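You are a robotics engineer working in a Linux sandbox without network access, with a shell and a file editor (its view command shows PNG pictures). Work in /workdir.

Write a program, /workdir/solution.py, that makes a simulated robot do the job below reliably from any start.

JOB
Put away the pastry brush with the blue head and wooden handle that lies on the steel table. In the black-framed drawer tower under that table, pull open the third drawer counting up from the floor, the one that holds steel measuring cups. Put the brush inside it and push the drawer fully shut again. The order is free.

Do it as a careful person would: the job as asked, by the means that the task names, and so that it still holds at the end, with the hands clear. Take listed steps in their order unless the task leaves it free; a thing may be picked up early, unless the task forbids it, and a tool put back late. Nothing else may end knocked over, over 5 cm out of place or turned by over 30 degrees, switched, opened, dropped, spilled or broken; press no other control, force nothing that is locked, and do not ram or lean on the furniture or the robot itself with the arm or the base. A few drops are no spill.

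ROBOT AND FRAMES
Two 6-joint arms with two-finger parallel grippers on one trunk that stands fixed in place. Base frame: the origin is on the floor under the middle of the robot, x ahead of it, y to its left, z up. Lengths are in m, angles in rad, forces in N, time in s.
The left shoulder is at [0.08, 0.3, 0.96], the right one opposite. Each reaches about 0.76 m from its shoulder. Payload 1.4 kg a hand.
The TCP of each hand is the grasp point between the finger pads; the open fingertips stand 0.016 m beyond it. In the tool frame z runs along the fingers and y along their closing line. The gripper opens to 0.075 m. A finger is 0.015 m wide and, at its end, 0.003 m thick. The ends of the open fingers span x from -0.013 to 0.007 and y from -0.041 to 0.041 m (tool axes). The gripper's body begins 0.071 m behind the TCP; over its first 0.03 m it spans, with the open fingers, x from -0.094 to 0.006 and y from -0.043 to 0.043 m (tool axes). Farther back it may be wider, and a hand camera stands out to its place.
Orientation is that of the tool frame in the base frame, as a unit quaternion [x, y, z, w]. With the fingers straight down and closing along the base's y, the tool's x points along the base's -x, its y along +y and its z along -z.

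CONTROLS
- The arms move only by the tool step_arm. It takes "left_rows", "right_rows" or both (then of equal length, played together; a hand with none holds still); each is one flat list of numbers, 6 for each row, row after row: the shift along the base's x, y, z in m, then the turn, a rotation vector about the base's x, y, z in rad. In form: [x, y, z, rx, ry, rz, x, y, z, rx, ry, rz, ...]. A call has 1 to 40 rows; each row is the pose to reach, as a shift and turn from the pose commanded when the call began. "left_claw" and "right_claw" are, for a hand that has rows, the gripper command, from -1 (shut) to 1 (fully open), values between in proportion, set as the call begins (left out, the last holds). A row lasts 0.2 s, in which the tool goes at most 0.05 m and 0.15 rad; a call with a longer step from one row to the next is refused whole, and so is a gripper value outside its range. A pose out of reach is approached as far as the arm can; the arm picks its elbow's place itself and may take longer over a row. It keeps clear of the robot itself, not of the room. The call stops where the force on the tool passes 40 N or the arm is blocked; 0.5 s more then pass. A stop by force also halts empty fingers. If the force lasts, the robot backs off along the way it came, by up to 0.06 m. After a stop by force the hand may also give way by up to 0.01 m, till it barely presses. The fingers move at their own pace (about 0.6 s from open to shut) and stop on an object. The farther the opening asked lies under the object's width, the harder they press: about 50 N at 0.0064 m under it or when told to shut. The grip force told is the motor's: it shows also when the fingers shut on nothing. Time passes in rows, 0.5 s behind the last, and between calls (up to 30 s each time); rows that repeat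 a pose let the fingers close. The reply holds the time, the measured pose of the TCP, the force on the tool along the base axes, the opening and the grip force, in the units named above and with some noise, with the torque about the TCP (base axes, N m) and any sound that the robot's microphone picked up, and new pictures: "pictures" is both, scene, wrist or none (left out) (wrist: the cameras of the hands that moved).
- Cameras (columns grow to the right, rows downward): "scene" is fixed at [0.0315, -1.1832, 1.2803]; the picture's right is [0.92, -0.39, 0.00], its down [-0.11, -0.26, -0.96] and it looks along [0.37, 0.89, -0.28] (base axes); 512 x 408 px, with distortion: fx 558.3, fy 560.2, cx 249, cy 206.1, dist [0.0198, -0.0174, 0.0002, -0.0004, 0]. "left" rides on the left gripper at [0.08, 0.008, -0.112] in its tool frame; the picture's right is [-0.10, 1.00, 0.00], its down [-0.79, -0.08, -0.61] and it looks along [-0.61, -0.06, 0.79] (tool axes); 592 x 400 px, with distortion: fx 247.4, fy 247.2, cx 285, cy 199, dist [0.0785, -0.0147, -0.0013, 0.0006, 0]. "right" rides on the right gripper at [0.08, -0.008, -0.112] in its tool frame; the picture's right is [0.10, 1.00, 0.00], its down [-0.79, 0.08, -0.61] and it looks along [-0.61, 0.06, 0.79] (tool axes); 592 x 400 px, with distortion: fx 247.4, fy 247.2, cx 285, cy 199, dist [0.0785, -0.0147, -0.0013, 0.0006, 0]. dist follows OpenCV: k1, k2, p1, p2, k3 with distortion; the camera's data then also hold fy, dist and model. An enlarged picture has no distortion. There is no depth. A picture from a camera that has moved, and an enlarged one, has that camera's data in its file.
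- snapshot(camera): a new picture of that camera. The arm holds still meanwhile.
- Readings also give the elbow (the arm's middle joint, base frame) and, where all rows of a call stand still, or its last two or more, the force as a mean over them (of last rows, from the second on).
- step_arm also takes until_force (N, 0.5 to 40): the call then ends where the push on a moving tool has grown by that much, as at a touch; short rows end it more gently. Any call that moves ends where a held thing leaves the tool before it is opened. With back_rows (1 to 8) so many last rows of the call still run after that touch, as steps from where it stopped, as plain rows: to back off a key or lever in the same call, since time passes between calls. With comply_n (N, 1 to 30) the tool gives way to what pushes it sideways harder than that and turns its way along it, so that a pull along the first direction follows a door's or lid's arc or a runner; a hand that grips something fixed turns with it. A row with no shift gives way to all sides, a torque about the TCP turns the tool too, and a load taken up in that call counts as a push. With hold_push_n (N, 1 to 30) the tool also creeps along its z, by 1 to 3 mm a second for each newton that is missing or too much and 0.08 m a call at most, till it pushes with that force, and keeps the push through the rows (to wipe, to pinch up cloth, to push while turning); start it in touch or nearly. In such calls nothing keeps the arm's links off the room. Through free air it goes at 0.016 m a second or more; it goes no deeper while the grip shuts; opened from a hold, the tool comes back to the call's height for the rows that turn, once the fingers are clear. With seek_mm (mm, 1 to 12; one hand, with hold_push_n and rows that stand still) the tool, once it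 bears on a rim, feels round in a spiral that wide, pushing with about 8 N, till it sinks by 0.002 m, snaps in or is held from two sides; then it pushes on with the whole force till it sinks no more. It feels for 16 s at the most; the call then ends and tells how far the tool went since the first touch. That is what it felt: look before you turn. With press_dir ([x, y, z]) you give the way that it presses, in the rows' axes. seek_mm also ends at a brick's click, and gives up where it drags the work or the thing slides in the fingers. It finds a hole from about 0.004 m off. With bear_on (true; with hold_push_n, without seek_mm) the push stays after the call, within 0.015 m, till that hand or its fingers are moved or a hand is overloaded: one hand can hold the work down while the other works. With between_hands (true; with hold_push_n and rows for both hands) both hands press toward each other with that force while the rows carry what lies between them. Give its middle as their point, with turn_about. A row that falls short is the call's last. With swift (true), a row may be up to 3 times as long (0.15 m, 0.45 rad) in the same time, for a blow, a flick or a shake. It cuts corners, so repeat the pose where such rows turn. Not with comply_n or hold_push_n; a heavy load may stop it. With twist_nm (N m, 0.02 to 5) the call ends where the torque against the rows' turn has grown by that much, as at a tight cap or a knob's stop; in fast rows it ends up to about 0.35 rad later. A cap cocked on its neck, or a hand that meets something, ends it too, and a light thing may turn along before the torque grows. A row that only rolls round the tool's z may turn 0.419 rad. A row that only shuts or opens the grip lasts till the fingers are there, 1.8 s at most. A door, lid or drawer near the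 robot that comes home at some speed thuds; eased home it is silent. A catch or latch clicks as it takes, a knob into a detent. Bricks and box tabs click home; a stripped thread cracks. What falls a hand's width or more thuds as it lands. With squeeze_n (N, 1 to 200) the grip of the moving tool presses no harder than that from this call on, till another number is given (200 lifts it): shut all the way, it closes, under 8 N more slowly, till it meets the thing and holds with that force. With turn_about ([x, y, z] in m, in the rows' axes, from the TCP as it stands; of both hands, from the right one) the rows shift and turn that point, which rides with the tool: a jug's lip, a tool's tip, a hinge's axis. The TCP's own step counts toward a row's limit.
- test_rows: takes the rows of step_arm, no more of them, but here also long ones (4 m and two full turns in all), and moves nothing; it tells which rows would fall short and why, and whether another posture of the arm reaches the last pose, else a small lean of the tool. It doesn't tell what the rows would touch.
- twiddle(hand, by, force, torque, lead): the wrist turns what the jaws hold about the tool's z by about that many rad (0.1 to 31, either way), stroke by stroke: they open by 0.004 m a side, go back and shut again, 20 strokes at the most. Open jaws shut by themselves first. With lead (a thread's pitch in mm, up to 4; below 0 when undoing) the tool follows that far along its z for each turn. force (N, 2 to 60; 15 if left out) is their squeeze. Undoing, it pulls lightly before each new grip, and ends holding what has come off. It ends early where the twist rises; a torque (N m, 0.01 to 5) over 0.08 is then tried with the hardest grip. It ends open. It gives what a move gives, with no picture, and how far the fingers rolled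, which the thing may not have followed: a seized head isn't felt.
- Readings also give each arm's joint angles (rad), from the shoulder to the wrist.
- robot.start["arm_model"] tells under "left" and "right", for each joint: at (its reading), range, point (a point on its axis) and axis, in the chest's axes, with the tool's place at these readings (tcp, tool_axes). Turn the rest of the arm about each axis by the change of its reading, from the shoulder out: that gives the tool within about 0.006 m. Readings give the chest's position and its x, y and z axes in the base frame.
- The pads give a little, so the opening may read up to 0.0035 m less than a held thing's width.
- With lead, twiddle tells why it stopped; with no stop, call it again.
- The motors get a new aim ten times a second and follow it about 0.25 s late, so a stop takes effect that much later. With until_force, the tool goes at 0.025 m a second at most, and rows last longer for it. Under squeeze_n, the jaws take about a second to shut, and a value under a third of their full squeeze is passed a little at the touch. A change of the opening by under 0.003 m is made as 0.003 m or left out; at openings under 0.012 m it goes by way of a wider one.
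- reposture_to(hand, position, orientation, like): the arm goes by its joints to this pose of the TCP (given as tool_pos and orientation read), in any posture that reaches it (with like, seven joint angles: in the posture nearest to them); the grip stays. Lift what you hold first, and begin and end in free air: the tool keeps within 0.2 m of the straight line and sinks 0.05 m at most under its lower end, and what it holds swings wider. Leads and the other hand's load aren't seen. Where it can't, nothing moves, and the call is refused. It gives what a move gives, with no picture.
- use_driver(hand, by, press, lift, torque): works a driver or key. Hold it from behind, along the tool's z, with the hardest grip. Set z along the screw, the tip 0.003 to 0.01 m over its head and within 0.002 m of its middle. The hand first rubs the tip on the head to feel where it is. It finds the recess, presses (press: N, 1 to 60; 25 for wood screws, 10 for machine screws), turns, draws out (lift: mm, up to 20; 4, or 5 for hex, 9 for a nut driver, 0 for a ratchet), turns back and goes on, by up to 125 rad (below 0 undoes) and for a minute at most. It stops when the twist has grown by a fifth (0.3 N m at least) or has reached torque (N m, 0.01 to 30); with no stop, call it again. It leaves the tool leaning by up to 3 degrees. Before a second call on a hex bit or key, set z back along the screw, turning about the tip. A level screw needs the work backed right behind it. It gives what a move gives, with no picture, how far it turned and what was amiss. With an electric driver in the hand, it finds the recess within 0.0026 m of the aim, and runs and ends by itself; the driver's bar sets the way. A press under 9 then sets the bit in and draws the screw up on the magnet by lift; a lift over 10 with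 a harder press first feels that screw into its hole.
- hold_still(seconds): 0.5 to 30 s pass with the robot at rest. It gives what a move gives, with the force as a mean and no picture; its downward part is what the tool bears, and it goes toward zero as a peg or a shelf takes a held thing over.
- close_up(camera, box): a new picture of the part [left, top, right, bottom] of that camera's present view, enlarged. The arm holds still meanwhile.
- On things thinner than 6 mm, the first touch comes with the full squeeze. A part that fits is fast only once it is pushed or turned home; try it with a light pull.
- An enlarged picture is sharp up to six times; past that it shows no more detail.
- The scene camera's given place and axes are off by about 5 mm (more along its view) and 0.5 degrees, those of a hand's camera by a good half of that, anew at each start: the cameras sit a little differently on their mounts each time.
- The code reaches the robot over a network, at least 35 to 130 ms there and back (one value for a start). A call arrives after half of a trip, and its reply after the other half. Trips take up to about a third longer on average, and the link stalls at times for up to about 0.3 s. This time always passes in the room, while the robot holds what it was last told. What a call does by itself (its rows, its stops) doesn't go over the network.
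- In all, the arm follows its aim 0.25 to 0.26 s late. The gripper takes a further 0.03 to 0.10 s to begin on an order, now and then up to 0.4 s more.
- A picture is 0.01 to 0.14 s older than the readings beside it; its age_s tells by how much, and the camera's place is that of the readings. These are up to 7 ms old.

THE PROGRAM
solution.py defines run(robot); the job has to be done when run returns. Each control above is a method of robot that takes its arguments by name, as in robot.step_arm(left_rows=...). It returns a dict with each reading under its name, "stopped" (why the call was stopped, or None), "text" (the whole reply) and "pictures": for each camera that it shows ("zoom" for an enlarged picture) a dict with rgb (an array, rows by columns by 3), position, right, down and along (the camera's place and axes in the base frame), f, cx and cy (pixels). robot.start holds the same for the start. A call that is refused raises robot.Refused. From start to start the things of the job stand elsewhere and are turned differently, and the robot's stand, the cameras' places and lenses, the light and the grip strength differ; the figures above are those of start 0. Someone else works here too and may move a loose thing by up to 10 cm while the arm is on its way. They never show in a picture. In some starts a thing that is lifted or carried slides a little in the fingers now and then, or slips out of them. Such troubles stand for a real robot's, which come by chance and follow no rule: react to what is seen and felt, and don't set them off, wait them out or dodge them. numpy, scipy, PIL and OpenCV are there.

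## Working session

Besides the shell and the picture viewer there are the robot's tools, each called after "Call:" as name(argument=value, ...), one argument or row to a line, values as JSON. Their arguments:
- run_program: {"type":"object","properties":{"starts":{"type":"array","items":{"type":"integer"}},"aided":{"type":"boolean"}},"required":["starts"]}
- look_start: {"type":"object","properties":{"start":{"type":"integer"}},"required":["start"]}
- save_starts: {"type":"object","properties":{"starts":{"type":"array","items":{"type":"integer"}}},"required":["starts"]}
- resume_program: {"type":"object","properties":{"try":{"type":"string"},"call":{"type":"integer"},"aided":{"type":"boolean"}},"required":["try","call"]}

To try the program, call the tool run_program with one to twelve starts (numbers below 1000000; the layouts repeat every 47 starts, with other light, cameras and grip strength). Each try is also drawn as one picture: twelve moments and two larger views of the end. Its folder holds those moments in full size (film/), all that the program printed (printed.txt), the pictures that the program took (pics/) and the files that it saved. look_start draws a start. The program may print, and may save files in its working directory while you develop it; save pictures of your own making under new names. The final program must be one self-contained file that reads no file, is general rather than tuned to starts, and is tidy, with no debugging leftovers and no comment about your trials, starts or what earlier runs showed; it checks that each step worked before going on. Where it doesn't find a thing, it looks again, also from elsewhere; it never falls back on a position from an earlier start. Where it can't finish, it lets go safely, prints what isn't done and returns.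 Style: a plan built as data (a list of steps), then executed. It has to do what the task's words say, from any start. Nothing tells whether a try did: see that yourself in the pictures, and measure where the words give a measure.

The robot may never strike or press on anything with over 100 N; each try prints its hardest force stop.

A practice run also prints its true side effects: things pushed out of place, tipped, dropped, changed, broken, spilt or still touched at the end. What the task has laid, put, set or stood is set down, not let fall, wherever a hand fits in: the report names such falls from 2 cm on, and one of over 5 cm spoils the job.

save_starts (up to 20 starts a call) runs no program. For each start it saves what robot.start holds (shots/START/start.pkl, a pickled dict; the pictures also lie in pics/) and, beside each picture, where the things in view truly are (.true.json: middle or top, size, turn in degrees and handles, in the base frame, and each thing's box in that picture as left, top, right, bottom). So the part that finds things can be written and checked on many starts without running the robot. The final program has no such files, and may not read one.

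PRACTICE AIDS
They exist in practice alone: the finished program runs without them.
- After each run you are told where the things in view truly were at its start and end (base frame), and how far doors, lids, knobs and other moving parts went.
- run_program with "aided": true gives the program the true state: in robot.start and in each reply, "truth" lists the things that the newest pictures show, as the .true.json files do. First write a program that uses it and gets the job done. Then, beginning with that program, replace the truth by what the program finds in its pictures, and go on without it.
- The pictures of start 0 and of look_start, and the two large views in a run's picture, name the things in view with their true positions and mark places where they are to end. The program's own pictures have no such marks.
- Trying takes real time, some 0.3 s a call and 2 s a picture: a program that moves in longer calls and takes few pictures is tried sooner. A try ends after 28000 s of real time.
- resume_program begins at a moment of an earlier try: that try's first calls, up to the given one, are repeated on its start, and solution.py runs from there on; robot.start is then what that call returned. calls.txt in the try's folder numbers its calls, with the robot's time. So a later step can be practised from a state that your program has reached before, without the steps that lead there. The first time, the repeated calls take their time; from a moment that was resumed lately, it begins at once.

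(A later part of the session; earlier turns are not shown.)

```bash
cd /workdir; cat src/f_arm.py src/g_motion.py
```

```text
# ---------------------------------------------------------------- the arms and what they could hit

UPPER_ARM, FOREARM, FOREARM_RISE, WRIST_LINK = 0.264, 0.245, 0.06, 0.0739
SHOULDER_OUT = 0.02                            # from the upright first joint to the shoulder
WRIST_TO_TCP = np.array([0.044, 0, 0.1663])    # tool axes
MOVING_JOINTS = [0, 1, 3, 4, 5, 6]
LINK_BALLS = ([[0, 0, z, 0.04] for z in (0.14, 0.18, 0.22, 0.264)],
              [[-0.03, 0, 0.02, 0.045]] + [[-0.06, 0, z, 0.038] for z in np.linspace(0.04, 0.245, 7)],
              [[0, 0, 0.04, 0.036], [-0.058, 0, 0.07, 0.042]])
WRIST_BALL = 12
TRUNK = np.array([[[-0.3, -0.47, 0.795], [0.16, 0.47, 0.87]],     # the robot's bench and its mast
                  [[-0.3, -0.07, 0.0], [0.08, 0.07, 2.0]]])


class Chain:
    """One arm's kinematics in the base frame.

    Joint angles q run along the last axis: swing, shoulder, elbow, wrist pitch, wrist
    yaw and roll, counted as for the right arm.
    """

    def __init__(self, start, hand):
        model = start["arm_model"][hand]
        self.signs = np.array([-SIDE[hand], 1, 1, 1, -SIDE[hand], -SIDE[hand]])
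        self.base = np.r_[model["point"][0][:2], model["point"][1][2]] + start["chest position"]
        self.low, self.high = np.sort(self.counted(np.array(model["range"]).T), 0)

    def counted(self, readings):
        return (np.asarray(readings)[..., MOVING_JOINTS] - [0, 0, 0, 0, np.pi / 2, 0]) * self.signs

    def frames(self, q):
        """The poses of the upper arm, the forearm, the wrist link and the tool."""
        swing, shoulder, elbow, pitch, yaw, roll = np.moveaxis(q, -1, 0)
        upper = Pose(self.base, euler("Z", swing)) @ Pose(SHOULDER_OUT * EX, euler("Y", shoulder))
        fore = upper @ Pose(UPPER_ARM * EZ, euler("Y", elbow))
        link = fore @ Pose([-FOREARM_RISE, 0, FOREARM], euler("Y", pitch))
        return upper, fore, link, link @ Pose(WRIST_LINK * EZ, euler("XZ", yaw, roll)) @ Pose(WRIST_TO_TCP)

    def tool(self, q):
        return self.frames(q)[-1]

    def joints(self, tool):
        """The joint angles for tool poses; the elbow comes out straight where they are out of reach."""
        x, z = tool.R[..., 0], tool.R[..., 2]
        wrist = tool.p - tool.R @ WRIST_TO_TCP - self.base
        swing = np.arctan2(wrist[..., 1], wrist[..., 0])
        out = np.stack([np.cos(swing), np.sin(swing), 0 * swing], -1)
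        lean = np.arctan2(np.sum(z * out, -1), z[..., 2]) % (2 * np.pi)
        r = np.hypot(wrist[..., 0], wrist[..., 1]) - SHOULDER_OUT - WRIST_LINK * np.sin(lean)
        h = wrist[..., 2] - WRIST_LINK * np.cos(lean)
        a, b = UPPER_ARM, np.hypot(FOREARM, FOREARM_RISE)
        bend = np.arccos(np.clip((r * r + h * h - a * a - b * b) / (2 * a * b), -1, 1))
        shoulder = np.arctan2(r, h) - np.arctan2(b * np.sin(bend), a + b * np.cos(bend))
        elbow = bend + np.arctan2(FOREARM_RISE, FOREARM)
        belly = np.cos(lean)[..., None] * out - np.sin(lean)[..., None] * EZ
        return np.stack([swing, shoulder, elbow, lean - shoulder - elbow,
                         np.arcsin(np.clip(np.sum(z * np.cross(out, EZ), -1), -1, 1)),
                         np.arctan2(np.sum(x * np.cross(z, belly), -1), np.sum(x * belly, -1))], -1)

    def slack(self, q):
        """How far the joints are from their limits, and the arm from being stretched."""
        bend = np.maximum(q[..., 2] - np.arctan2(FOREARM_RISE, FOREARM), 0)
        return np.minimum(np.minimum(q - self.low, self.high - q).min(-1), 0.16 * bend ** 2 - 0.003)

    def balls(self, q, at_tool):
        """Balls (x, y, z, radius) that cover the arm up to the wrist, and then these ones that ride on the tool."""
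        parts = zip(self.frames(q), (*LINK_BALLS, at_tool))
        return np.concatenate([carried(frame, np.array(balls)) for frame, balls in parts], -2)


def carried(pose, balls):
    centres = pose.place(balls[..., :3])
    return np.concatenate([centres, np.broadcast_to(balls[..., 3:], centres.shape[:-1] + (1,))], -1)


def finger_balls(opening):
    """Points along the edges of both fingers, as balls without radius, in tool axes."""
    edges = [(1, 5), (3, 6), (3, 8), (0, 4), (2, 6), (6, 8), (5, 8), (9, 10)]
    points = np.vstack([np.linspace(f[a], f[b], 8) for f in (finger(1, opening), finger(-1, opening))
                        for a, b in edges])
    return np.c_[points, np.zeros(len(points))]


def palm_balls():
    """Balls that cover the gripper's rail, motor and camera, in tool axes."""
    rail = [[x, y, -0.079, 0.008] for x in np.linspace(-0.086, -0.002, 5) for y in (-0.035, 0, 0.035)]
    motor = [[-0.044, 0, z, 0.031] for z in (-0.105, -0.135, -0.165)] + [[-0.08, 0, -0.098, 0.018]]
    camera = [[0.088, 0, -0.119, 0.021]] + [[x, 0, -0.125, 0.009] for x in (0, 0.02, 0.04, 0.06)]
    return np.array(rail + motor + camera)


def box_distance(balls, boxes):
    """The least gap, up to 0.06 m, between any ball and any box (low corner, high corner); below 0 they overlap."""
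    gaps = np.full(balls.shape[:-2], 0.06)
    *centres, radii = np.moveaxis(balls, -1, 0).copy()
    for low, high in boxes:
        beyond = np.array([np.maximum(a - c, c - b) for a, b, c in zip(low, high, centres)])
        farthest = beyond.max(0)
        if np.any(farthest - radii < gaps[..., None]):
            distance = np.sqrt(np.sum(np.maximum(beyond, 0) ** 2, 0)) + np.minimum(farthest, 0)
            gaps = np.minimum(gaps, (distance - radii).min(-1))
    return gaps


def table_boxes():
    return np.array([[[TABLE_FRONT, TABLE_RIGHT, TABLE_UNDER], [1.5, TABLE_LEFT, TABLE_TOP]]])


def room_boxes():
    """The neighbouring table, the tables' legs, and the trays with the mug."""
    return np.array([[[-0.11, -1.5, TABLE_UNDER], [1.5, -0.335, 0.925]],
                     [[-0.125, -1.5, 0], [1.5, -0.265, TABLE_UNDER]],
                     [[-0.125, 0.38, 0], [-0.06, 0.43, TABLE_UNDER]],
                     [[-0.115, 0.115, TABLE_TOP], [1.5, TABLE_LEFT, 0.93]],
                     [[0, 0.135, TABLE_TOP], [1.5, TABLE_LEFT, 1.0]]])


def bar_box(k, slide=0.0):
    z, x = BAR_HEIGHTS[k], -slide
    return [[x - BAR_OUT - BAR_RADIUS, -BAR_HALF, z - BAR_RADIUS], [x, BAR_HALF, z + BAR_RADIUS]]


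def tower_boxes():
    """The tower and its bars, without the third drawer; what lies above that drawer comes first."""
    return np.array([[[-FRAME_PROUD, -0.178, FRONT_SPANS[THIRD][1]], [0.4, 0.178, TABLE_UNDER]], bar_box(3), bar_box(4),
                     [[-FRAME_PROUD, -0.178, 0], [0.4, 0.178, DRAWER_FLOOR]], bar_box(0), bar_box(1),
                     [[-FRAME_PROUD, -0.178, 0], [0.4, -FRONT_HALF, TABLE_UNDER]],
                     [[-FRAME_PROUD, FRONT_HALF, 0], [0.4, 0.178, TABLE_UNDER]]])


def fixed_boxes():
    return np.vstack([table_boxes(), room_boxes(), tower_boxes()])


def drawer_block(slide):
    return np.array([[[-slide, -FRONT_HALF, FRONT_SPANS[THIRD][0]], [0.4, FRONT_HALF, DRAWER_RIM]]])


def drawer_walls(slide):
    inner = FRONT_HALF - DRAWER_WALL
    return np.array([[[-slide, -FRONT_HALF, 0.51], [DRAWER_WALL - slide, FRONT_HALF, DRAWER_RIM]],
                     [[-slide, -FRONT_HALF, 0.51], [0.4, -inner, DRAWER_RIM]],
                     [[-slide, inner, 0.51], [0.4, FRONT_HALF, DRAWER_RIM]], bar_box(THIRD, slide)])



# ---------------------------------------------------------------- moving

FULL_OPENING = 0.075
JOINT_LAG = np.array([0.004, 0.011, 0.006, 0.006, 0.006, 0.005])   # how far friction holds a joint back
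OFFSET_SPREAD = np.radians([1.0, 1.5, 2.0, 2.5, 2.0, 4.0])         # how far a joint may be from its reading
FAST, SLOW = 0.035, 0.005                                          # m a row
PALM = palm_balls()


def joint_line(a, b, step=0.04):
    return np.linspace(a, b, int(np.abs(b - a).max() / step) + 2)


def pose_line(a, b, count=12):
    share = np.linspace(0, 1, count)[:, None] * a.step_to(b)
    return Pose(a.p + share[:, :3], turn(share[:, 3:]) @ a.R)


class Arm:
    """One arm. Postures q are joint readings; poses are true ones in the tower's frame."""

    def __init__(self, rig, hand):
        self.rig, self.hand = rig, hand
        self.chain = Chain(rig.robot.start, hand)
        self.offsets = np.zeros(6)
        self.grip = None     # while it holds the brush: the tool's pose in the brush's frame
        self.read(rig.robot.start)
        self.home = self.aim = self.q
        self.view = View(rig.robot.start["pictures"][hand], self.reading, self.opening)

    def read(self, reply):
        self.reading = Pose(reply[self.hand + "_tool_pos"],
                            Rotation.from_quat(reply[self.hand + "_orientation"]).as_matrix())
        self.q = self.chain.joints(self.reading)
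        self.opening = reply[self.hand + "_gripper_width"]
        self.force = np.array(reply[self.hand + "_ft_force"]) @ self.rig.tower.R  #dbg

    def tool(self, q=None):
        return self.rig.tower.inverse() @ self.chain.tool((self.q if q is None else q) + self.offsets)

    def base(self):
        return (self.rig.tower.inverse() @ Pose(self.chain.base)).p

    def posture(self, tool):
        return self.chain.joints(self.rig.tower @ tool) - self.offsets

    def raised(self, tool, height):
        """The pose lifted: straight up, or somewhat toward the shoulder where the arm is nearly stretched."""
        slant = np.interp(self.posture(tool)[2], [0.8, 1.3], [0.45, 0])
        return tool.shifted(height * (EZ + slant * unit((self.base() - tool.p) * [1, 1, 0])))

    def slack(self, q):
        return np.minimum(self.chain.slack(q), self.chain.slack(q + self.offsets * np.eye(6)[2]))

    def hand_balls(self):
        """Balls that cover the palm, the fingers and what they hold, in tool axes."""
        held = [] if self.grip is None else [carried(self.grip.inverse(), brush_balls())]
        return np.vstack([PALM, finger_balls(self.opening)[::2], *held])

    def body_gap(self, q, boxes):
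        """How clear the arm and the palm stay of these boxes, the robot's trunk and the joints' limits."""
        return self._gap(q, self.chain.balls(q + self.offsets, PALM), boxes)

    def _gap(self, q, balls, boxes):
        return np.minimum.reduce([box_distance(carried(self.rig.tower.inverse(), balls), boxes),
                                  box_distance(balls, TRUNK) - 0.005, 0.4 * self.slack(q)])

    def gauge(self):
        """A function that tells for postures how clear the whole arm and its load stay of everything."""
        boxes, hand = self.rig.obstacles(), self.hand_balls()
        other = next(arm for arm in self.rig.arms if arm is not self)
        theirs = other.chain.balls(other.q + other.offsets, other.hand_balls()[::2])

        def gap(q):
            balls = self.chain.balls(q + self.offsets, hand)
            mine = balls[:, ::2, None]
            apart = np.linalg.norm(mine[..., :3] - theirs[:, :3], axis=-1) - mine[..., 3] - theirs[:, 3]
            ahead = balls[:, WRIST_BALL, 0] - self.chain.base[0]
            return np.minimum.reduce([self._gap(q, balls, boxes), apart.min((1, 2)) - 0.03, ahead - 0.06])

        return gap

    def route(self, goal):
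        """Postures to pass on a short free way to the goal. Only near its ends may it be narrow."""
        ends, chance, gap = np.array([self.q, goal]), self.rig.chance, self.gauge()
        end_places, end_gaps = self.tool(ends).p, gap(ends)

        def clear(q):
            away = np.linalg.norm(self.tool(q).p[:, None] - end_places, axis=-1)
            return gap(q) >= np.minimum((end_gaps - 0.006 + 0.08 * away).min(1), 0.035)

        def free(*postures):
            line = np.vstack([joint_line(a, b) for a, b in zip(postures, postures[1:])])
            return clear(line[2::5]).all() and clear(line).all()

        def link(tree, via):
            nearest = sorted(tree, key=lambda branch: np.abs(branch[-1] - via).sum() + 0.3 * len(branch))[:3]
            return next((branch for branch in nearest if free(branch[-1], via)), None)

        def taut(route):
            for share in chance.random(60):
                k = 1 + int(share * (len(route) - 2))
                before, after = route[k - 1], route[k + 1]
                via = route[k] + 0.8 * chance.random(6) ** 2 * ((before + after) / 2 - route[k])
                if free(before, after):
                    del route[k]
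                elif free(before, via, after):
                    route[k] = via
            return route[1:]

        if free(self.q, goal):
            return [goal]
        trees = [[self.q]], [[goal]]
        vias = (self.q + (goal - self.q) * chance.uniform(-0.2, 1.2, (2000, 1)).clip(0, 1)
                + np.linspace(0.1, 0.7, 2000)[:, None] * chance.normal(size=(2000, 6)))
        for via in (via for batch in np.split(vias, 40) for via in batch[clear(batch)]):
            links = [link(tree, via) for tree in trees]
            if all(links):
                return taut(links[0] + [via] + links[1][::-1])
            for tree, branch in zip(trees, links):
                if branch:
                    tree.append(branch + [via])
        raise Trouble(f"the {self.hand} arm finds no free way")

    def step(self, aims, **options):
        """One call of step_arm, with a row for each of these postures."""
        origin = self.chain.tool(self.aim)
        rows = [float(number) for q in aims for number in origin.step_to(self.chain.tool(q))]
        reply = self.rig.robot.step_arm(**{self.hand + "_rows": rows}, **options)
        self.read(reply)
        self.aim = self.q if reply["stopped"] else aims[-1]
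        if self.grip is not None and (self.opening < 0.008 or "left the tool" in (reply["stopped"] or "")):
            self.grip = None
            raise Slip(self)
        return reply

    def play(self, postures, pace, **options):
        """Go through these postures, easing in and out and leading each joint by its lag.

        Gives why it stopped, or None.
        """
        fine = np.vstack([joint_line(a, b, 0.002) for a, b in zip([self.q, *postures], postures)])
        lead = np.clip(self.aim - self.q, -2 * JOINT_LAG, 2 * JOINT_LAG)
        aims = list(joint_line(self.aim, self.q + lead, 0.002))
        for q, move in zip(fine, np.diff(fine, axis=0, prepend=fine[:1])):
            lead = lead + np.sign(move) * np.clip(JOINT_LAG - np.sign(move) * lead, 0, 3 * np.abs(move))
            aims.append(q + lead)
        poses = self.chain.tool(np.array(aims))
        turns = np.linalg.norm(turn_of(poses.R[1:] @ np.swapaxes(poses.R[:-1], 1, 2)), axis=1)
        effort = np.maximum(np.linalg.norm(np.diff(poses.p, axis=0), axis=1) / pace, turns / min(0.11, 8 * pace))
        done = np.r_[0, np.cumsum(effort + 1e-9)]
        sizes = np.r_[0.5, np.ones(int(done[-1])), 0.5, 0.25, 0]
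        marks = np.cumsum(sizes) / sizes.sum() * done[-1]
        rows = np.stack([np.interp(marks, done, joint) for joint in np.transpose(aims)], 1)
        for first in range(0, len(rows), 40):
            stopped = self.step(rows[first:first + 40], **options)["stopped"]
            if stopped:
                return stopped
        return None

    def travel(self, goal):
        """Go to a posture by a free way."""
        stopped = self.play(self.route(goal), FAST)
        if stopped or np.abs(self.q - goal).max() > 0.2:
            raise Trouble(stopped or f"the {self.hand} arm fell short of its goal")

    def slide_to(self, tool, pace=SLOW, **options):
        """Move the tool in a straight line. Gives why it stopped, or None."""
        return self.play(self.posture(pose_line(self.tool(), tool))[1:], pace, **options)

    def glide(self, tool, pace=SLOW):
        """Move the tool in a straight line, where nothing should stop it."""
        stopped = self.slide_to(tool, pace)
        if stopped:
            raise Trouble(stopped)

    def feel_to(self, tool, force, enough):
        """Move gently toward a pose till something stops the tool within enough of it, or for the third time.

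        The joints' friction alone can feel like a touch.
        """
        for _ in range(3):
            felt = self.slide_to(tool, 0.004, until_force=force)
            print('  feel', self.tool().step_to(tool) * np.repeat([1000, 57.3], 3), self.force, (felt or '')[:70])  #dbg
            if not felt or np.linalg.norm(self.tool().p - tool.p) < enough:
                return

    def settle(self, tool):
        """Go to a pose in free air and correct what the joints' friction leaves over."""
        for within in (0.0015, 0.0015, 0.002, 0.003, 0.003):
            self.glide(tool, 2 * SLOW)
            if np.linalg.norm(self.tool().p - tool.p) < within:
                return

    def set_jaws(self, opening):
        """Open or shut the fingers while the arm stands still."""
        claw = float(np.clip(2 * opening / FULL_OPENING - 1, -1, 1))
        self.step([self.aim] * 3, **{self.hand + "_claw": claw})

    def look(self):
        reply = self.step([self.aim], pictures="wrist")
        self.view = View(reply["pictures"][self.hand], self.reading, self.opening)
        return self.view

    def sees(self, tools, points):
        """Which of these points the camera has in view from each of these poses."""
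        local = tools.inverse().place(points)
        ahead = (local - self.view.mount.p) @ self.view.mount.R[:, 2] > 0.05
        return ahead & self.view.shows(self.view.project(local, Pose(np.zeros(3))))

    def survey(self, points, distances, count, hidden=None, steep=0.3):
        """Bring the camera to up to count places from which it sees these points, those least seen first."""
        self.rig.call_on(self)
        self.set_jaws(FULL_OPENING)
        middle = points.mean(0)
        heading = self.posture(Pose(middle, euler("Y", np.pi)))[0] - self.rig.tower.yaw
        yaw, pitch, roll, distance = grid(heading + np.radians([-30, -15, 0, 15, 30]), np.radians(range(30, 106, 12)),
                                          np.radians(range(-90, 91, 30)), distances)
        behind = -self.view.mount.p - distance[:, None] * unit(np.array([-0.33, 0, 1]))
        tools = Pose(middle, euler("ZYZ", yaw, np.pi / 2 + pitch, roll)) @ Pose(behind)
        postures = self.posture(tools)
        usable = self.slack(postures) > 0.1
        usable[usable] = self.gauge()(postures[usable]) > 0.04
        tools, postures, distance = tools[usable], postures[usable], distance[usable]
        seen = self.sees(tools, points)
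        eyes = (tools @ self.view.mount).p
        if hidden:
            seen &= ~np.array([hidden(points, eye) for eye in eyes], bool).reshape(seen.shape)
        merit = steep * unit(eyes - middle)[:, 2] - 0.6 * distance
        wanted = np.ones(len(points))
        for _ in range(min(count, len(postures))):
            best = np.argmax(seen @ wanted / wanted.sum() + merit - 0.03 * np.abs(postures - self.q).sum(1))
            wanted[seen[best]] *= 0.3
            merit -= 0.5 * (np.linalg.norm(eyes - eyes[best], axis=1) < 0.08)
            self.travel(postures[best])
            yield


class Rig:
    """The robot, and what it has found out about the room."""

    def __init__(self, robot):
        self.robot, self.chance = robot, np.random.default_rng(0)
        self.tower = Pose(3 * EX)   # in the base frame; far off till it is seen
        self.sightings = []
        self.slide = 0.0            # how far the third drawer stands out
        self.cups = None            # circles on the open drawer's floor
        self.spots = None           # where the brush could lie beside them
        self.room = {}              # for each hand and carrying grip, its room to spare in the drawer
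        self.brush = None           # its pose where it was last seen on the table
        self.taken_at = None        # the tool's pose where it last pinched the brush
        self.stowed = False         # whether it was seen lying in the drawer
        self.arms = [Arm(self, hand) for hand in SIDE]

    def obstacles(self):
        return np.vstack([fixed_boxes(), drawer_block(self.slide), [bar_box(THIRD, self.slide)]])

    def nearest_first(self, points):
        return sorted(self.arms, key=lambda arm: np.linalg.norm(arm.base() - points.mean(0)))

    def call_on(self, worker):
        """Send every other arm back to where it began."""
        for arm in self.arms:
            if arm is not worker and np.abs(arm.q - arm.home).max() > 0.08:
                arm.travel(arm.home)

    def sighted(self, arm, tool):
        """Note the true pose that a picture gave, and fit the tower's place and the joints' offsets anew."""
        if not self.sightings:
            yaw = (arm.reading @ tool.inverse()).yaw
            self.tower = flat_pose(*(arm.reading.p - euler("Z", yaw) @ tool.p)[:2], 0, yaw)
        far = np.linalg.norm((tool @ arm.view.mount).p - [0, 0, 0.6])
        self.sightings.append((arm, arm.q, tool, np.repeat([0.001 + 0.03 * far ** 2, 0.005 + 0.04 * far ** 2], 3)))
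        before = self.tower

        def unpack(x):
            return flat_pose(*(before.p[:2] + x[:2]), 0, before.yaw + x[2]), dict(zip(self.arms, (x[3:9], x[9:])))

        def misfit(x):
            tower, offsets = unpack(x)
            seen = [(tower.inverse() @ a.chain.tool(q + offsets[a])).step_to(pose) / doubt
                    for a, q, pose, doubt in self.sightings]
            tips = [(a.chain.tool(a.home + offsets[a]).p - a.chain.tool(a.home).p) / 0.004 for a in self.arms]
            return np.concatenate(seen + tips)

        self.tower, offsets = unpack(solve(misfit, np.zeros(15), np.r_[1, 1, 1, OFFSET_SPREAD, OFFSET_SPREAD], 1, 8))
        for a in self.arms:
            a.offsets = offsets[a]
```

```bash
cd /workdir; cat src/h_drawer.py src/i_grips.py
```

```text
# ---------------------------------------------------------------- working the drawer

PULL, OPEN_ENOUGH, SHUT_ENOUGH = 0.278, 0.24, 0.005
BAR_LEGS = [[[-BAR_OUT, y - BAR_RADIUS, BAR_HEIGHTS[THIRD] - BAR_RADIUS],
             [0, y + BAR_RADIUS, BAR_HEIGHTS[THIRD] + BAR_RADIUS]] for y in (-0.07, 0.07)]

# Where the hand may meet the shut drawer, with which point (tool axes), and how far the fingers are open.
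Hold = namedtuple("Hold", "spots contact opening")
BY_BAR = Hold([np.array([-BAR_OUT, y, BAR_HEIGHTS[THIRD]]) for y in (-0.05, -0.04, -0.025, 0, 0.025, 0.04, 0.05)],
              np.array([-0.002, 0, 0.005]), 0.032)
BY_FRONT = Hold([np.array([0, y, z]) for y in (-0.115, 0.115) for z in (0.565, 0.59)], np.array([0, 0, 0.018]), 0.002)


class Stroke:
    """An arm's way along the drawer's travel. The hand pitches down as it comes out from under the table."""

    def __init__(self, arm, hold, spot, facing, skew, pitches):
        self.arm, self.hold, self.spot = arm, hold, spot
        self.facing, self.skew, self.pitches = facing, skew, pitches

    def tool(self, slide, off=0):
        """The tool's pose at the drawer when that is so far out; with off = 1, drawn back from it."""
        share = np.clip(slide / PULL, 0, 1)
        pitch = self.pitches[0] + (self.pitches[1] - self.pitches[0]) * share
        axes = euler("YZ", pitch, self.skew) @ np.c_[EY, EZ, EX] @ euler("Z", np.pi * self.facing)
        contact = self.hold.contact + np.multiply.outer(off * (0.06 - 0.025 * share), EZ)
        return Pose(self.spot - np.multiply.outer(slide, EX), axes) @ Pose(-contact)

    def slide(self):
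        """How far out the drawer is, if the hand is at its spot."""
        return self.spot[0] - (self.arm.tool() @ Pose(self.hold.contact)).p[0]


def plan_stroke(rig, hold, first, last, least_gap):
    """The stroke between two slides that keeps clearest of the furniture and the joints' limits, or None."""
    slides, offs = np.r_[first, np.linspace(first, last, 7), last], np.r_[1, np.zeros(7), 1]
    pitches = np.radians(np.arange(10, 76, 5))
    inner, outer = grid(np.arange(len(pitches)), np.arange(len(pitches)))
    profiles = np.rint(inner[:, None] + np.outer(outer - inner, np.clip(slides / PULL, 0, 1))).astype(int)
    awkward = 0.01 * pitches[inner] + 0.004 * np.abs(pitches[outer] - pitches[inner])
    fingers, shut_fingers = finger_balls(hold.opening), finger_balls(0.01)
    fingers = fingers[fingers[:, 2] < -0.008]
    best, best_score = None, -1
    for arm, spot, facing, skew in product(rig.arms, hold.spots, (0, 1), np.radians(np.arange(-45, 46, 4.5))):
        tools = Stroke(arm, hold, spot, facing, skew, [pitches[:, None]] * 2).tool(slides, offs)
        q = arm.posture(tools)
        if (arm.slack(q) > 0).any(0).all():
            with_drawer = tools.shifted(np.outer(slides, EX))
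            gaps = np.minimum.reduce([
                arm.body_gap(q, fixed_boxes()), box_distance(carried(tools, fingers), fixed_boxes()) + 0.012,
                box_distance(carried(with_drawer, PALM), [bar_box(THIRD), *drawer_block(0)]) + 0.012,
                4 * box_distance(carried(with_drawer, fingers), drawer_block(0)) + 0.015,
                3 * box_distance(carried(with_drawer, shut_fingers), BAR_LEGS) + 0.015])
            gaps = np.minimum(gaps[profiles, np.arange(len(slides))].min(1), 0.04)
            scores = np.where(gaps > least_gap, gaps - awkward - 0.01 * abs(skew) - 0.02 * abs(spot[1]), -1)
            k = np.argmax(scores)
            if scores[k] > best_score:
                best, best_score = Stroke(arm, hold, spot, facing, skew, pitches[[inner[k], outer[k]]]), scores[k]
                rig.dbg = gaps[k]  #dbg
    if best: print('stroke', best.arm.hand, best.spot, best.facing, np.degrees(best.skew), np.degrees(best.pitches), round(rig.dbg, 3))  #dbg
    return best


def sight_tower(arm, slide_doubt=1e-4):
    """Look at the tower from where the hand is, and note how far the third drawer stands out.

    Gives the pose in which the tower appears to this hand, or None.
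    """
    view, rig = arm.look(), arm.rig
    guesses = [(rig.slide, 1), (rig.slide, 2)]
    if slide_doubt > 0.005:
        guesses += [(slide, 1) for slide in np.arange(0, PULL, 0.02)]
    fits = []
    for slide, scale in guesses:
        fits.append(fit_tower(view, arm.tool(), slide, np.r_[[0.01 * scale] * 3, [0.04] * 3, slide_doubt],
                              [20, 14] * (scale - 1) + [14, 10, 8, 6, 4, 3, 2]))
        if fits[-1].share > 0.78:
            break
    else:
        fits += search_tower(view) if rig.slide == 0 else []
    fit = max(fits, key=lambda fit: fit.share * min(fit.count, 60))
    print('  sight', arm.hand, len(fits), fit.count, round(fit.share, 2), round(fit.slide, 4), arm.tool().step_to(fit.tool) * np.repeat([1000, 57.3], 3))  #dbg
    note(arm, 'tower', None, fit=(fit.tool.p, fit.tool.R), fslide=fit.slide, count=fit.count, share=fit.share)  #dbg
    if fit.count < 30 or fit.share < 0.7:
        return None
    rig.sighted(arm, fit.tool)
    if slide_doubt > 0.001:
        rig.slide = max(fit.slide, 0)
    return arm.tool() @ fit.tool.inverse()


def find_tower(rig):
    """Find the tower from where the hands are, then see it from near by with each, to learn their joints' offsets."""
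    for roll, arm in product((0, 0.6, -0.6), rig.arms):
        if roll and rig.sightings:
            break
        if roll:
            arm.play([arm.home + [0, 0, 0, 0, 0, roll]], FAST)
        for fit in search_tower(arm.look() if roll else arm.view):
            rig.sighted(arm, fit.tool)
    if not rig.sightings:
        raise Trouble("no drawer tower is to be seen")
    points = front_edges(np.array([-0.3, 0, 0.8]))[:, 2:5]
    points = points[points[:, 2] > 0.28][::4]

    def hidden(points, eye):
        return behind_table(points, eye) | (unit(points - eye)[:, 0] < 0.45)

    for arm in rig.arms:
        seen = 0
        for _ in arm.survey(points, [0.28, 0.34, 0.4], 4, hidden):
            seen += sight_tower(arm) is not None
            if seen == 2:
                break
    if len(rig.sightings) < 3:
        raise Trouble("the tower is not to be made out from near by")


def look_into_drawer(rig):
    """Look down at the third drawer from one place after another. Yields each view with the tool's true pose."""
    x, y = grid(np.linspace(0.02, 0.2, 5), np.linspace(-0.13, 0.13, 6))
    points = np.c_[x - max(rig.slide, OPEN_ENOUGH), y, 0 * x + 0.54]
    for arm in rig.nearest_first(points):
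        for _ in arm.survey(points, [0.26, 0.32, 0.38], 2, steep=0.6):
            tower = sight_tower(arm, 0.01)
            if tower is not None:
                yield arm.view, tower.inverse() @ arm.tool()


def approach(stroke):
    """Bring the hand before its spot on the drawer."""
    if stroke is None:
        raise Trouble("neither arm can follow the drawer's travel")
    arm, rig = stroke.arm, stroke.arm.rig
    rig.call_on(arm)
    arm.set_jaws(stroke.hold.opening)
    arm.travel(arm.posture(stroke.tool(rig.slide + 0.012 * (stroke.hold is BY_FRONT), 1)))
    return arm


def let_go(stroke):
    """Open the fingers if they are on the bar, and draw the hand back from the drawer."""
    arm = stroke.arm
    arm.set_jaws(stroke.hold.opening)
    arm.slide_to(arm.tool().backed(0.035), 0.01)


def take_bar(stroke):
    """Grip the bar from just before it. Gives the pose in which the tower appears to the hand."""
    arm, rig = stroke.arm, stroke.arm.rig
    tower = sight_tower(arm, 0.01 if rig.slide else 0.0001)
    if tower is None and rig.slide < 0.05:
        raise Trouble("the drawer's bar is not to be made out from close by")
    tower = tower or Pose(np.zeros(3))
    grip = tower @ stroke.tool(rig.slide)
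    arm.settle(grip.backed(0.025))
    arm.feel_to(grip, 15, 0.008)
    arm.set_jaws(0)
    print(' gripped', arm.opening, arm.tool().step_to(grip) * 1000, arm.force)  #dbg
    if not 0.006 < arm.opening < 0.017:
        let_go(stroke)
        raise Trouble("the fingers missed the bar")
    return tower


def open_drawer(rig):
    stroke = plan_stroke(rig, BY_BAR, rig.slide, PULL, 0)
    arm = approach(stroke)
    tower = take_bar(stroke)
    before = stroke.slide()
    arm.play(arm.posture(tower @ stroke.tool(np.linspace(rig.slide, PULL, 27)[1:])), 0.014)
    rig.slide += stroke.slide() - before
    print(' pulled', rig.slide, arm.opening, arm.force)  #dbg
    let_go(stroke)


def shut_drawer(rig):
    """Push the drawer till it stops, by its front or else by its bar, and look whether it is flush."""
    stroke = plan_stroke(rig, BY_FRONT, rig.slide, 0, 0.018) or plan_stroke(rig, BY_BAR, rig.slide, 0, 0)
    arm = approach(stroke)
    tower = take_bar(stroke) if stroke.hold is BY_BAR else Pose(np.zeros(3))
    way = np.linspace(rig.slide + 0.01 * (stroke.hold is BY_FRONT), 0.018, 25)
    if not arm.play(arm.posture(tower @ stroke.tool(way)), 0.012):
        arm.feel_to(tower @ stroke.tool(-0.018), 18, 0.025)
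    rig.slide = max(stroke.slide(), 0)
    let_go(stroke)
    arm.glide(stroke.tool(rig.slide + 0.005, 1), 0.012)
    if sight_tower(arm, 0.01) is None and next(look_into_drawer(rig), None) is None:
        raise Trouble("the drawer's front is not to be made out")
    if rig.slide > SHUT_ENOUGH:
        raise Trouble(f"the drawer still stands out by {rig.slide:.3f} m")


# ---------------------------------------------------------------- grips, and where each can lay the brush down

PINCH_POINT = np.array([0.002, 0, 0.011])      # tool axes
RELEASE_GAP = 0.01                             # how much wider than the brush the fingers open in the drawer
CUP_GRACE = 0.004                              # the loose cups give way to a graze
DESCENT = np.linspace(0, 0.12, 7)


def tips_at(points, axes, opening):
    """Tool poses with the pads' ends over these points and the lowest fingertip level with them."""
    x, y, z = np.moveaxis(axes[..., 2, :], -1, 0)
    reach = axes @ PINCH_POINT
    reach[..., 2] = np.minimum(0.007 * x, -0.008 * x) - np.abs(y) * (opening / 2 + 0.003) + 0.016 * z
    return Pose(points - reach, axes)


class Pinches:
    """Ways to pinch the lying brush near one end, the fingers pointing down and toward the other end.

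    skew turns the hand about the upright and tilt about the brush's length; tools are in the brush's frame.
    """

    def __init__(self, stations, pitches, skews=(0,), tilts=(0,)):
        self.station, self.pitch, self.skew, self.tilt = grid(stations, *map(np.radians, (pitches, skews, tilts)))
        self.width = 2 * brush_half_width(self.station + 0.005)
        spare = np.where(self.tilt == 0, 0.024, 0.016)
        self.opening = self.width / np.cos(self.skew) + 0.015 * np.abs(np.tan(self.skew)) + spare
        axes = euler("ZXY", self.skew + np.pi * (self.station > 0), self.tilt, np.pi / 2 + self.pitch)
        self.tools = tips_at(np.outer(self.station, EX), axes, self.opening)


CARRYING = Pinches([-0.075, -0.05, 0.055, 0.078], range(45, 61, 5))
SHIFTING = Pinches([-0.09, -0.08, -0.06, -0.03, 0.053, 0.07, 0.083, 0.093], [26, 30, 34, 38, 41, 44, 47, 50, 55, 62],
                   range(-36, 37, 9), [-16, -8, 0, 8, 16])


def reach_gap(arm, tools):
    """How clear the arm and the palm stay at these poses; below 0 where they are out of reach."""
    q = arm.posture(tools)
    gaps = 0.4 * arm.slack(q)
    gaps[gaps > 0] = arm.body_gap(q[gaps > 0], arm.rig.obstacles())
    return gaps


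def drawer_gap(rig, balls):
    """How clear these balls stay of the cups, the drawer's walls and the tower above it."""
    boxes = np.vstack([drawer_walls(rig.slide), tower_boxes()[:2]])
    return np.minimum(cup_distance(balls, rig.cups) + CUP_GRACE, box_distance(balls, boxes))


def drawer_spots(rig):
    """Rows (x, y, yaw) where the brush would lie on the drawer's floor clear of the walls and the cups."""
    x, yaw, y = np.meshgrid(np.arange(0.034, 0.18, 0.012) - rig.slide, np.radians(np.arange(0, 360, 7.5)),
                            np.arange(-0.05, 0.051, 0.005), indexing="ij")
    gaps = drawer_gap(rig, carried(flat_pose(x, y, DRAWER_FLOOR, yaw), brush_balls()))
    return np.stack([x, y, yaw], -1)[(gaps > 0.008) & (gaps >= gaps.max(-1, keepdims=True) - 0.001)]


def best_placing(arm, grip, width, rounds):
    """Search the drawer for where this grip best lays the brush down.

    Gives the room to spare, the tool's pose and the way up from there (for each metre of height).
    """
    rig = arm.rig
    furniture = np.vstack([fixed_boxes(), drawer_walls(rig.slide)])
    brush, fingers = carried(grip.inverse(), brush_balls()), finger_balls(width + RELEASE_GAP)
    balls = np.vstack([brush, fingers, PALM])

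    def judge(rows):
        """Rows are x, y, yaw, dip and roll of the brush, and the slant of its way down."""
        tools = Pose(rows[:, :3] * [1, 1, 0], euler("ZYX", *rows[:, 2:5].T)) @ grip
        undersides = tools.place(brush[:, :3])[..., 2] - BRUSH_HEIGHT / 2
        lowest = np.minimum(undersides.min(1), tools.place(fingers[:, :3])[..., 2].min(1))
        tools = tools.shifted(np.outer(DRAWER_FLOOR - lowest, EZ))
        ups = EZ - rows[:, 5:] * unit(tools.R[..., 2] * [1, 1, 0])
        gaps = np.minimum(0.2 * arm.slack(arm.posture(tools)), 0.015)
        for height in DESCENT:
            live = gaps > -0.008
            at = tools[live].shifted(height * ups[live])
            gaps[live] = np.minimum.reduce([gaps[live], drawer_gap(rig, carried(at, balls)),
                                            arm.body_gap(arm.posture(at), furniture) - 0.002])
        fall = undersides.mean(1) - lowest
        return gaps - 0.15 * fall - np.maximum(fall - 0.012, 0) - np.abs(rows[:, 4:]) @ [0.006, 0.003], tools, ups

    def scattered(rows, count, spread):
        changes = rig.chance.normal(size=(count * len(rows), 6)) * [0.007, 0.006, 0.08, 0.06, 0.15, 0.1]
        return np.repeat(rows, count, 0) + spread * changes

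    rows = np.c_[rig.spots, np.zeros((len(rig.spots), 2)), np.full(len(rig.spots), 0.15)]
    rows = np.vstack([rows, scattered(rows, rounds // 4, np.array([0.3, 0.3, 0.3, 1.3, 1.3, 1]))])
    scores = judge(rows)[0]
    for spread in np.geomspace(1, 0.2, rounds):
        order = np.argsort(-scores)
        lengthwise = np.abs(np.cos(rows[order, 2])) > 0.7
        kept = np.r_[order[lengthwise][:5], order[~lengthwise][:3]]
        tried = scattered(rows[kept], 8, spread)
        rows, scores = np.vstack([rows[kept], tried]), np.r_[scores[kept], judge(tried)[0]]
    return [found[0] for found in judge(rows[[np.argmax(scores)]])]
```

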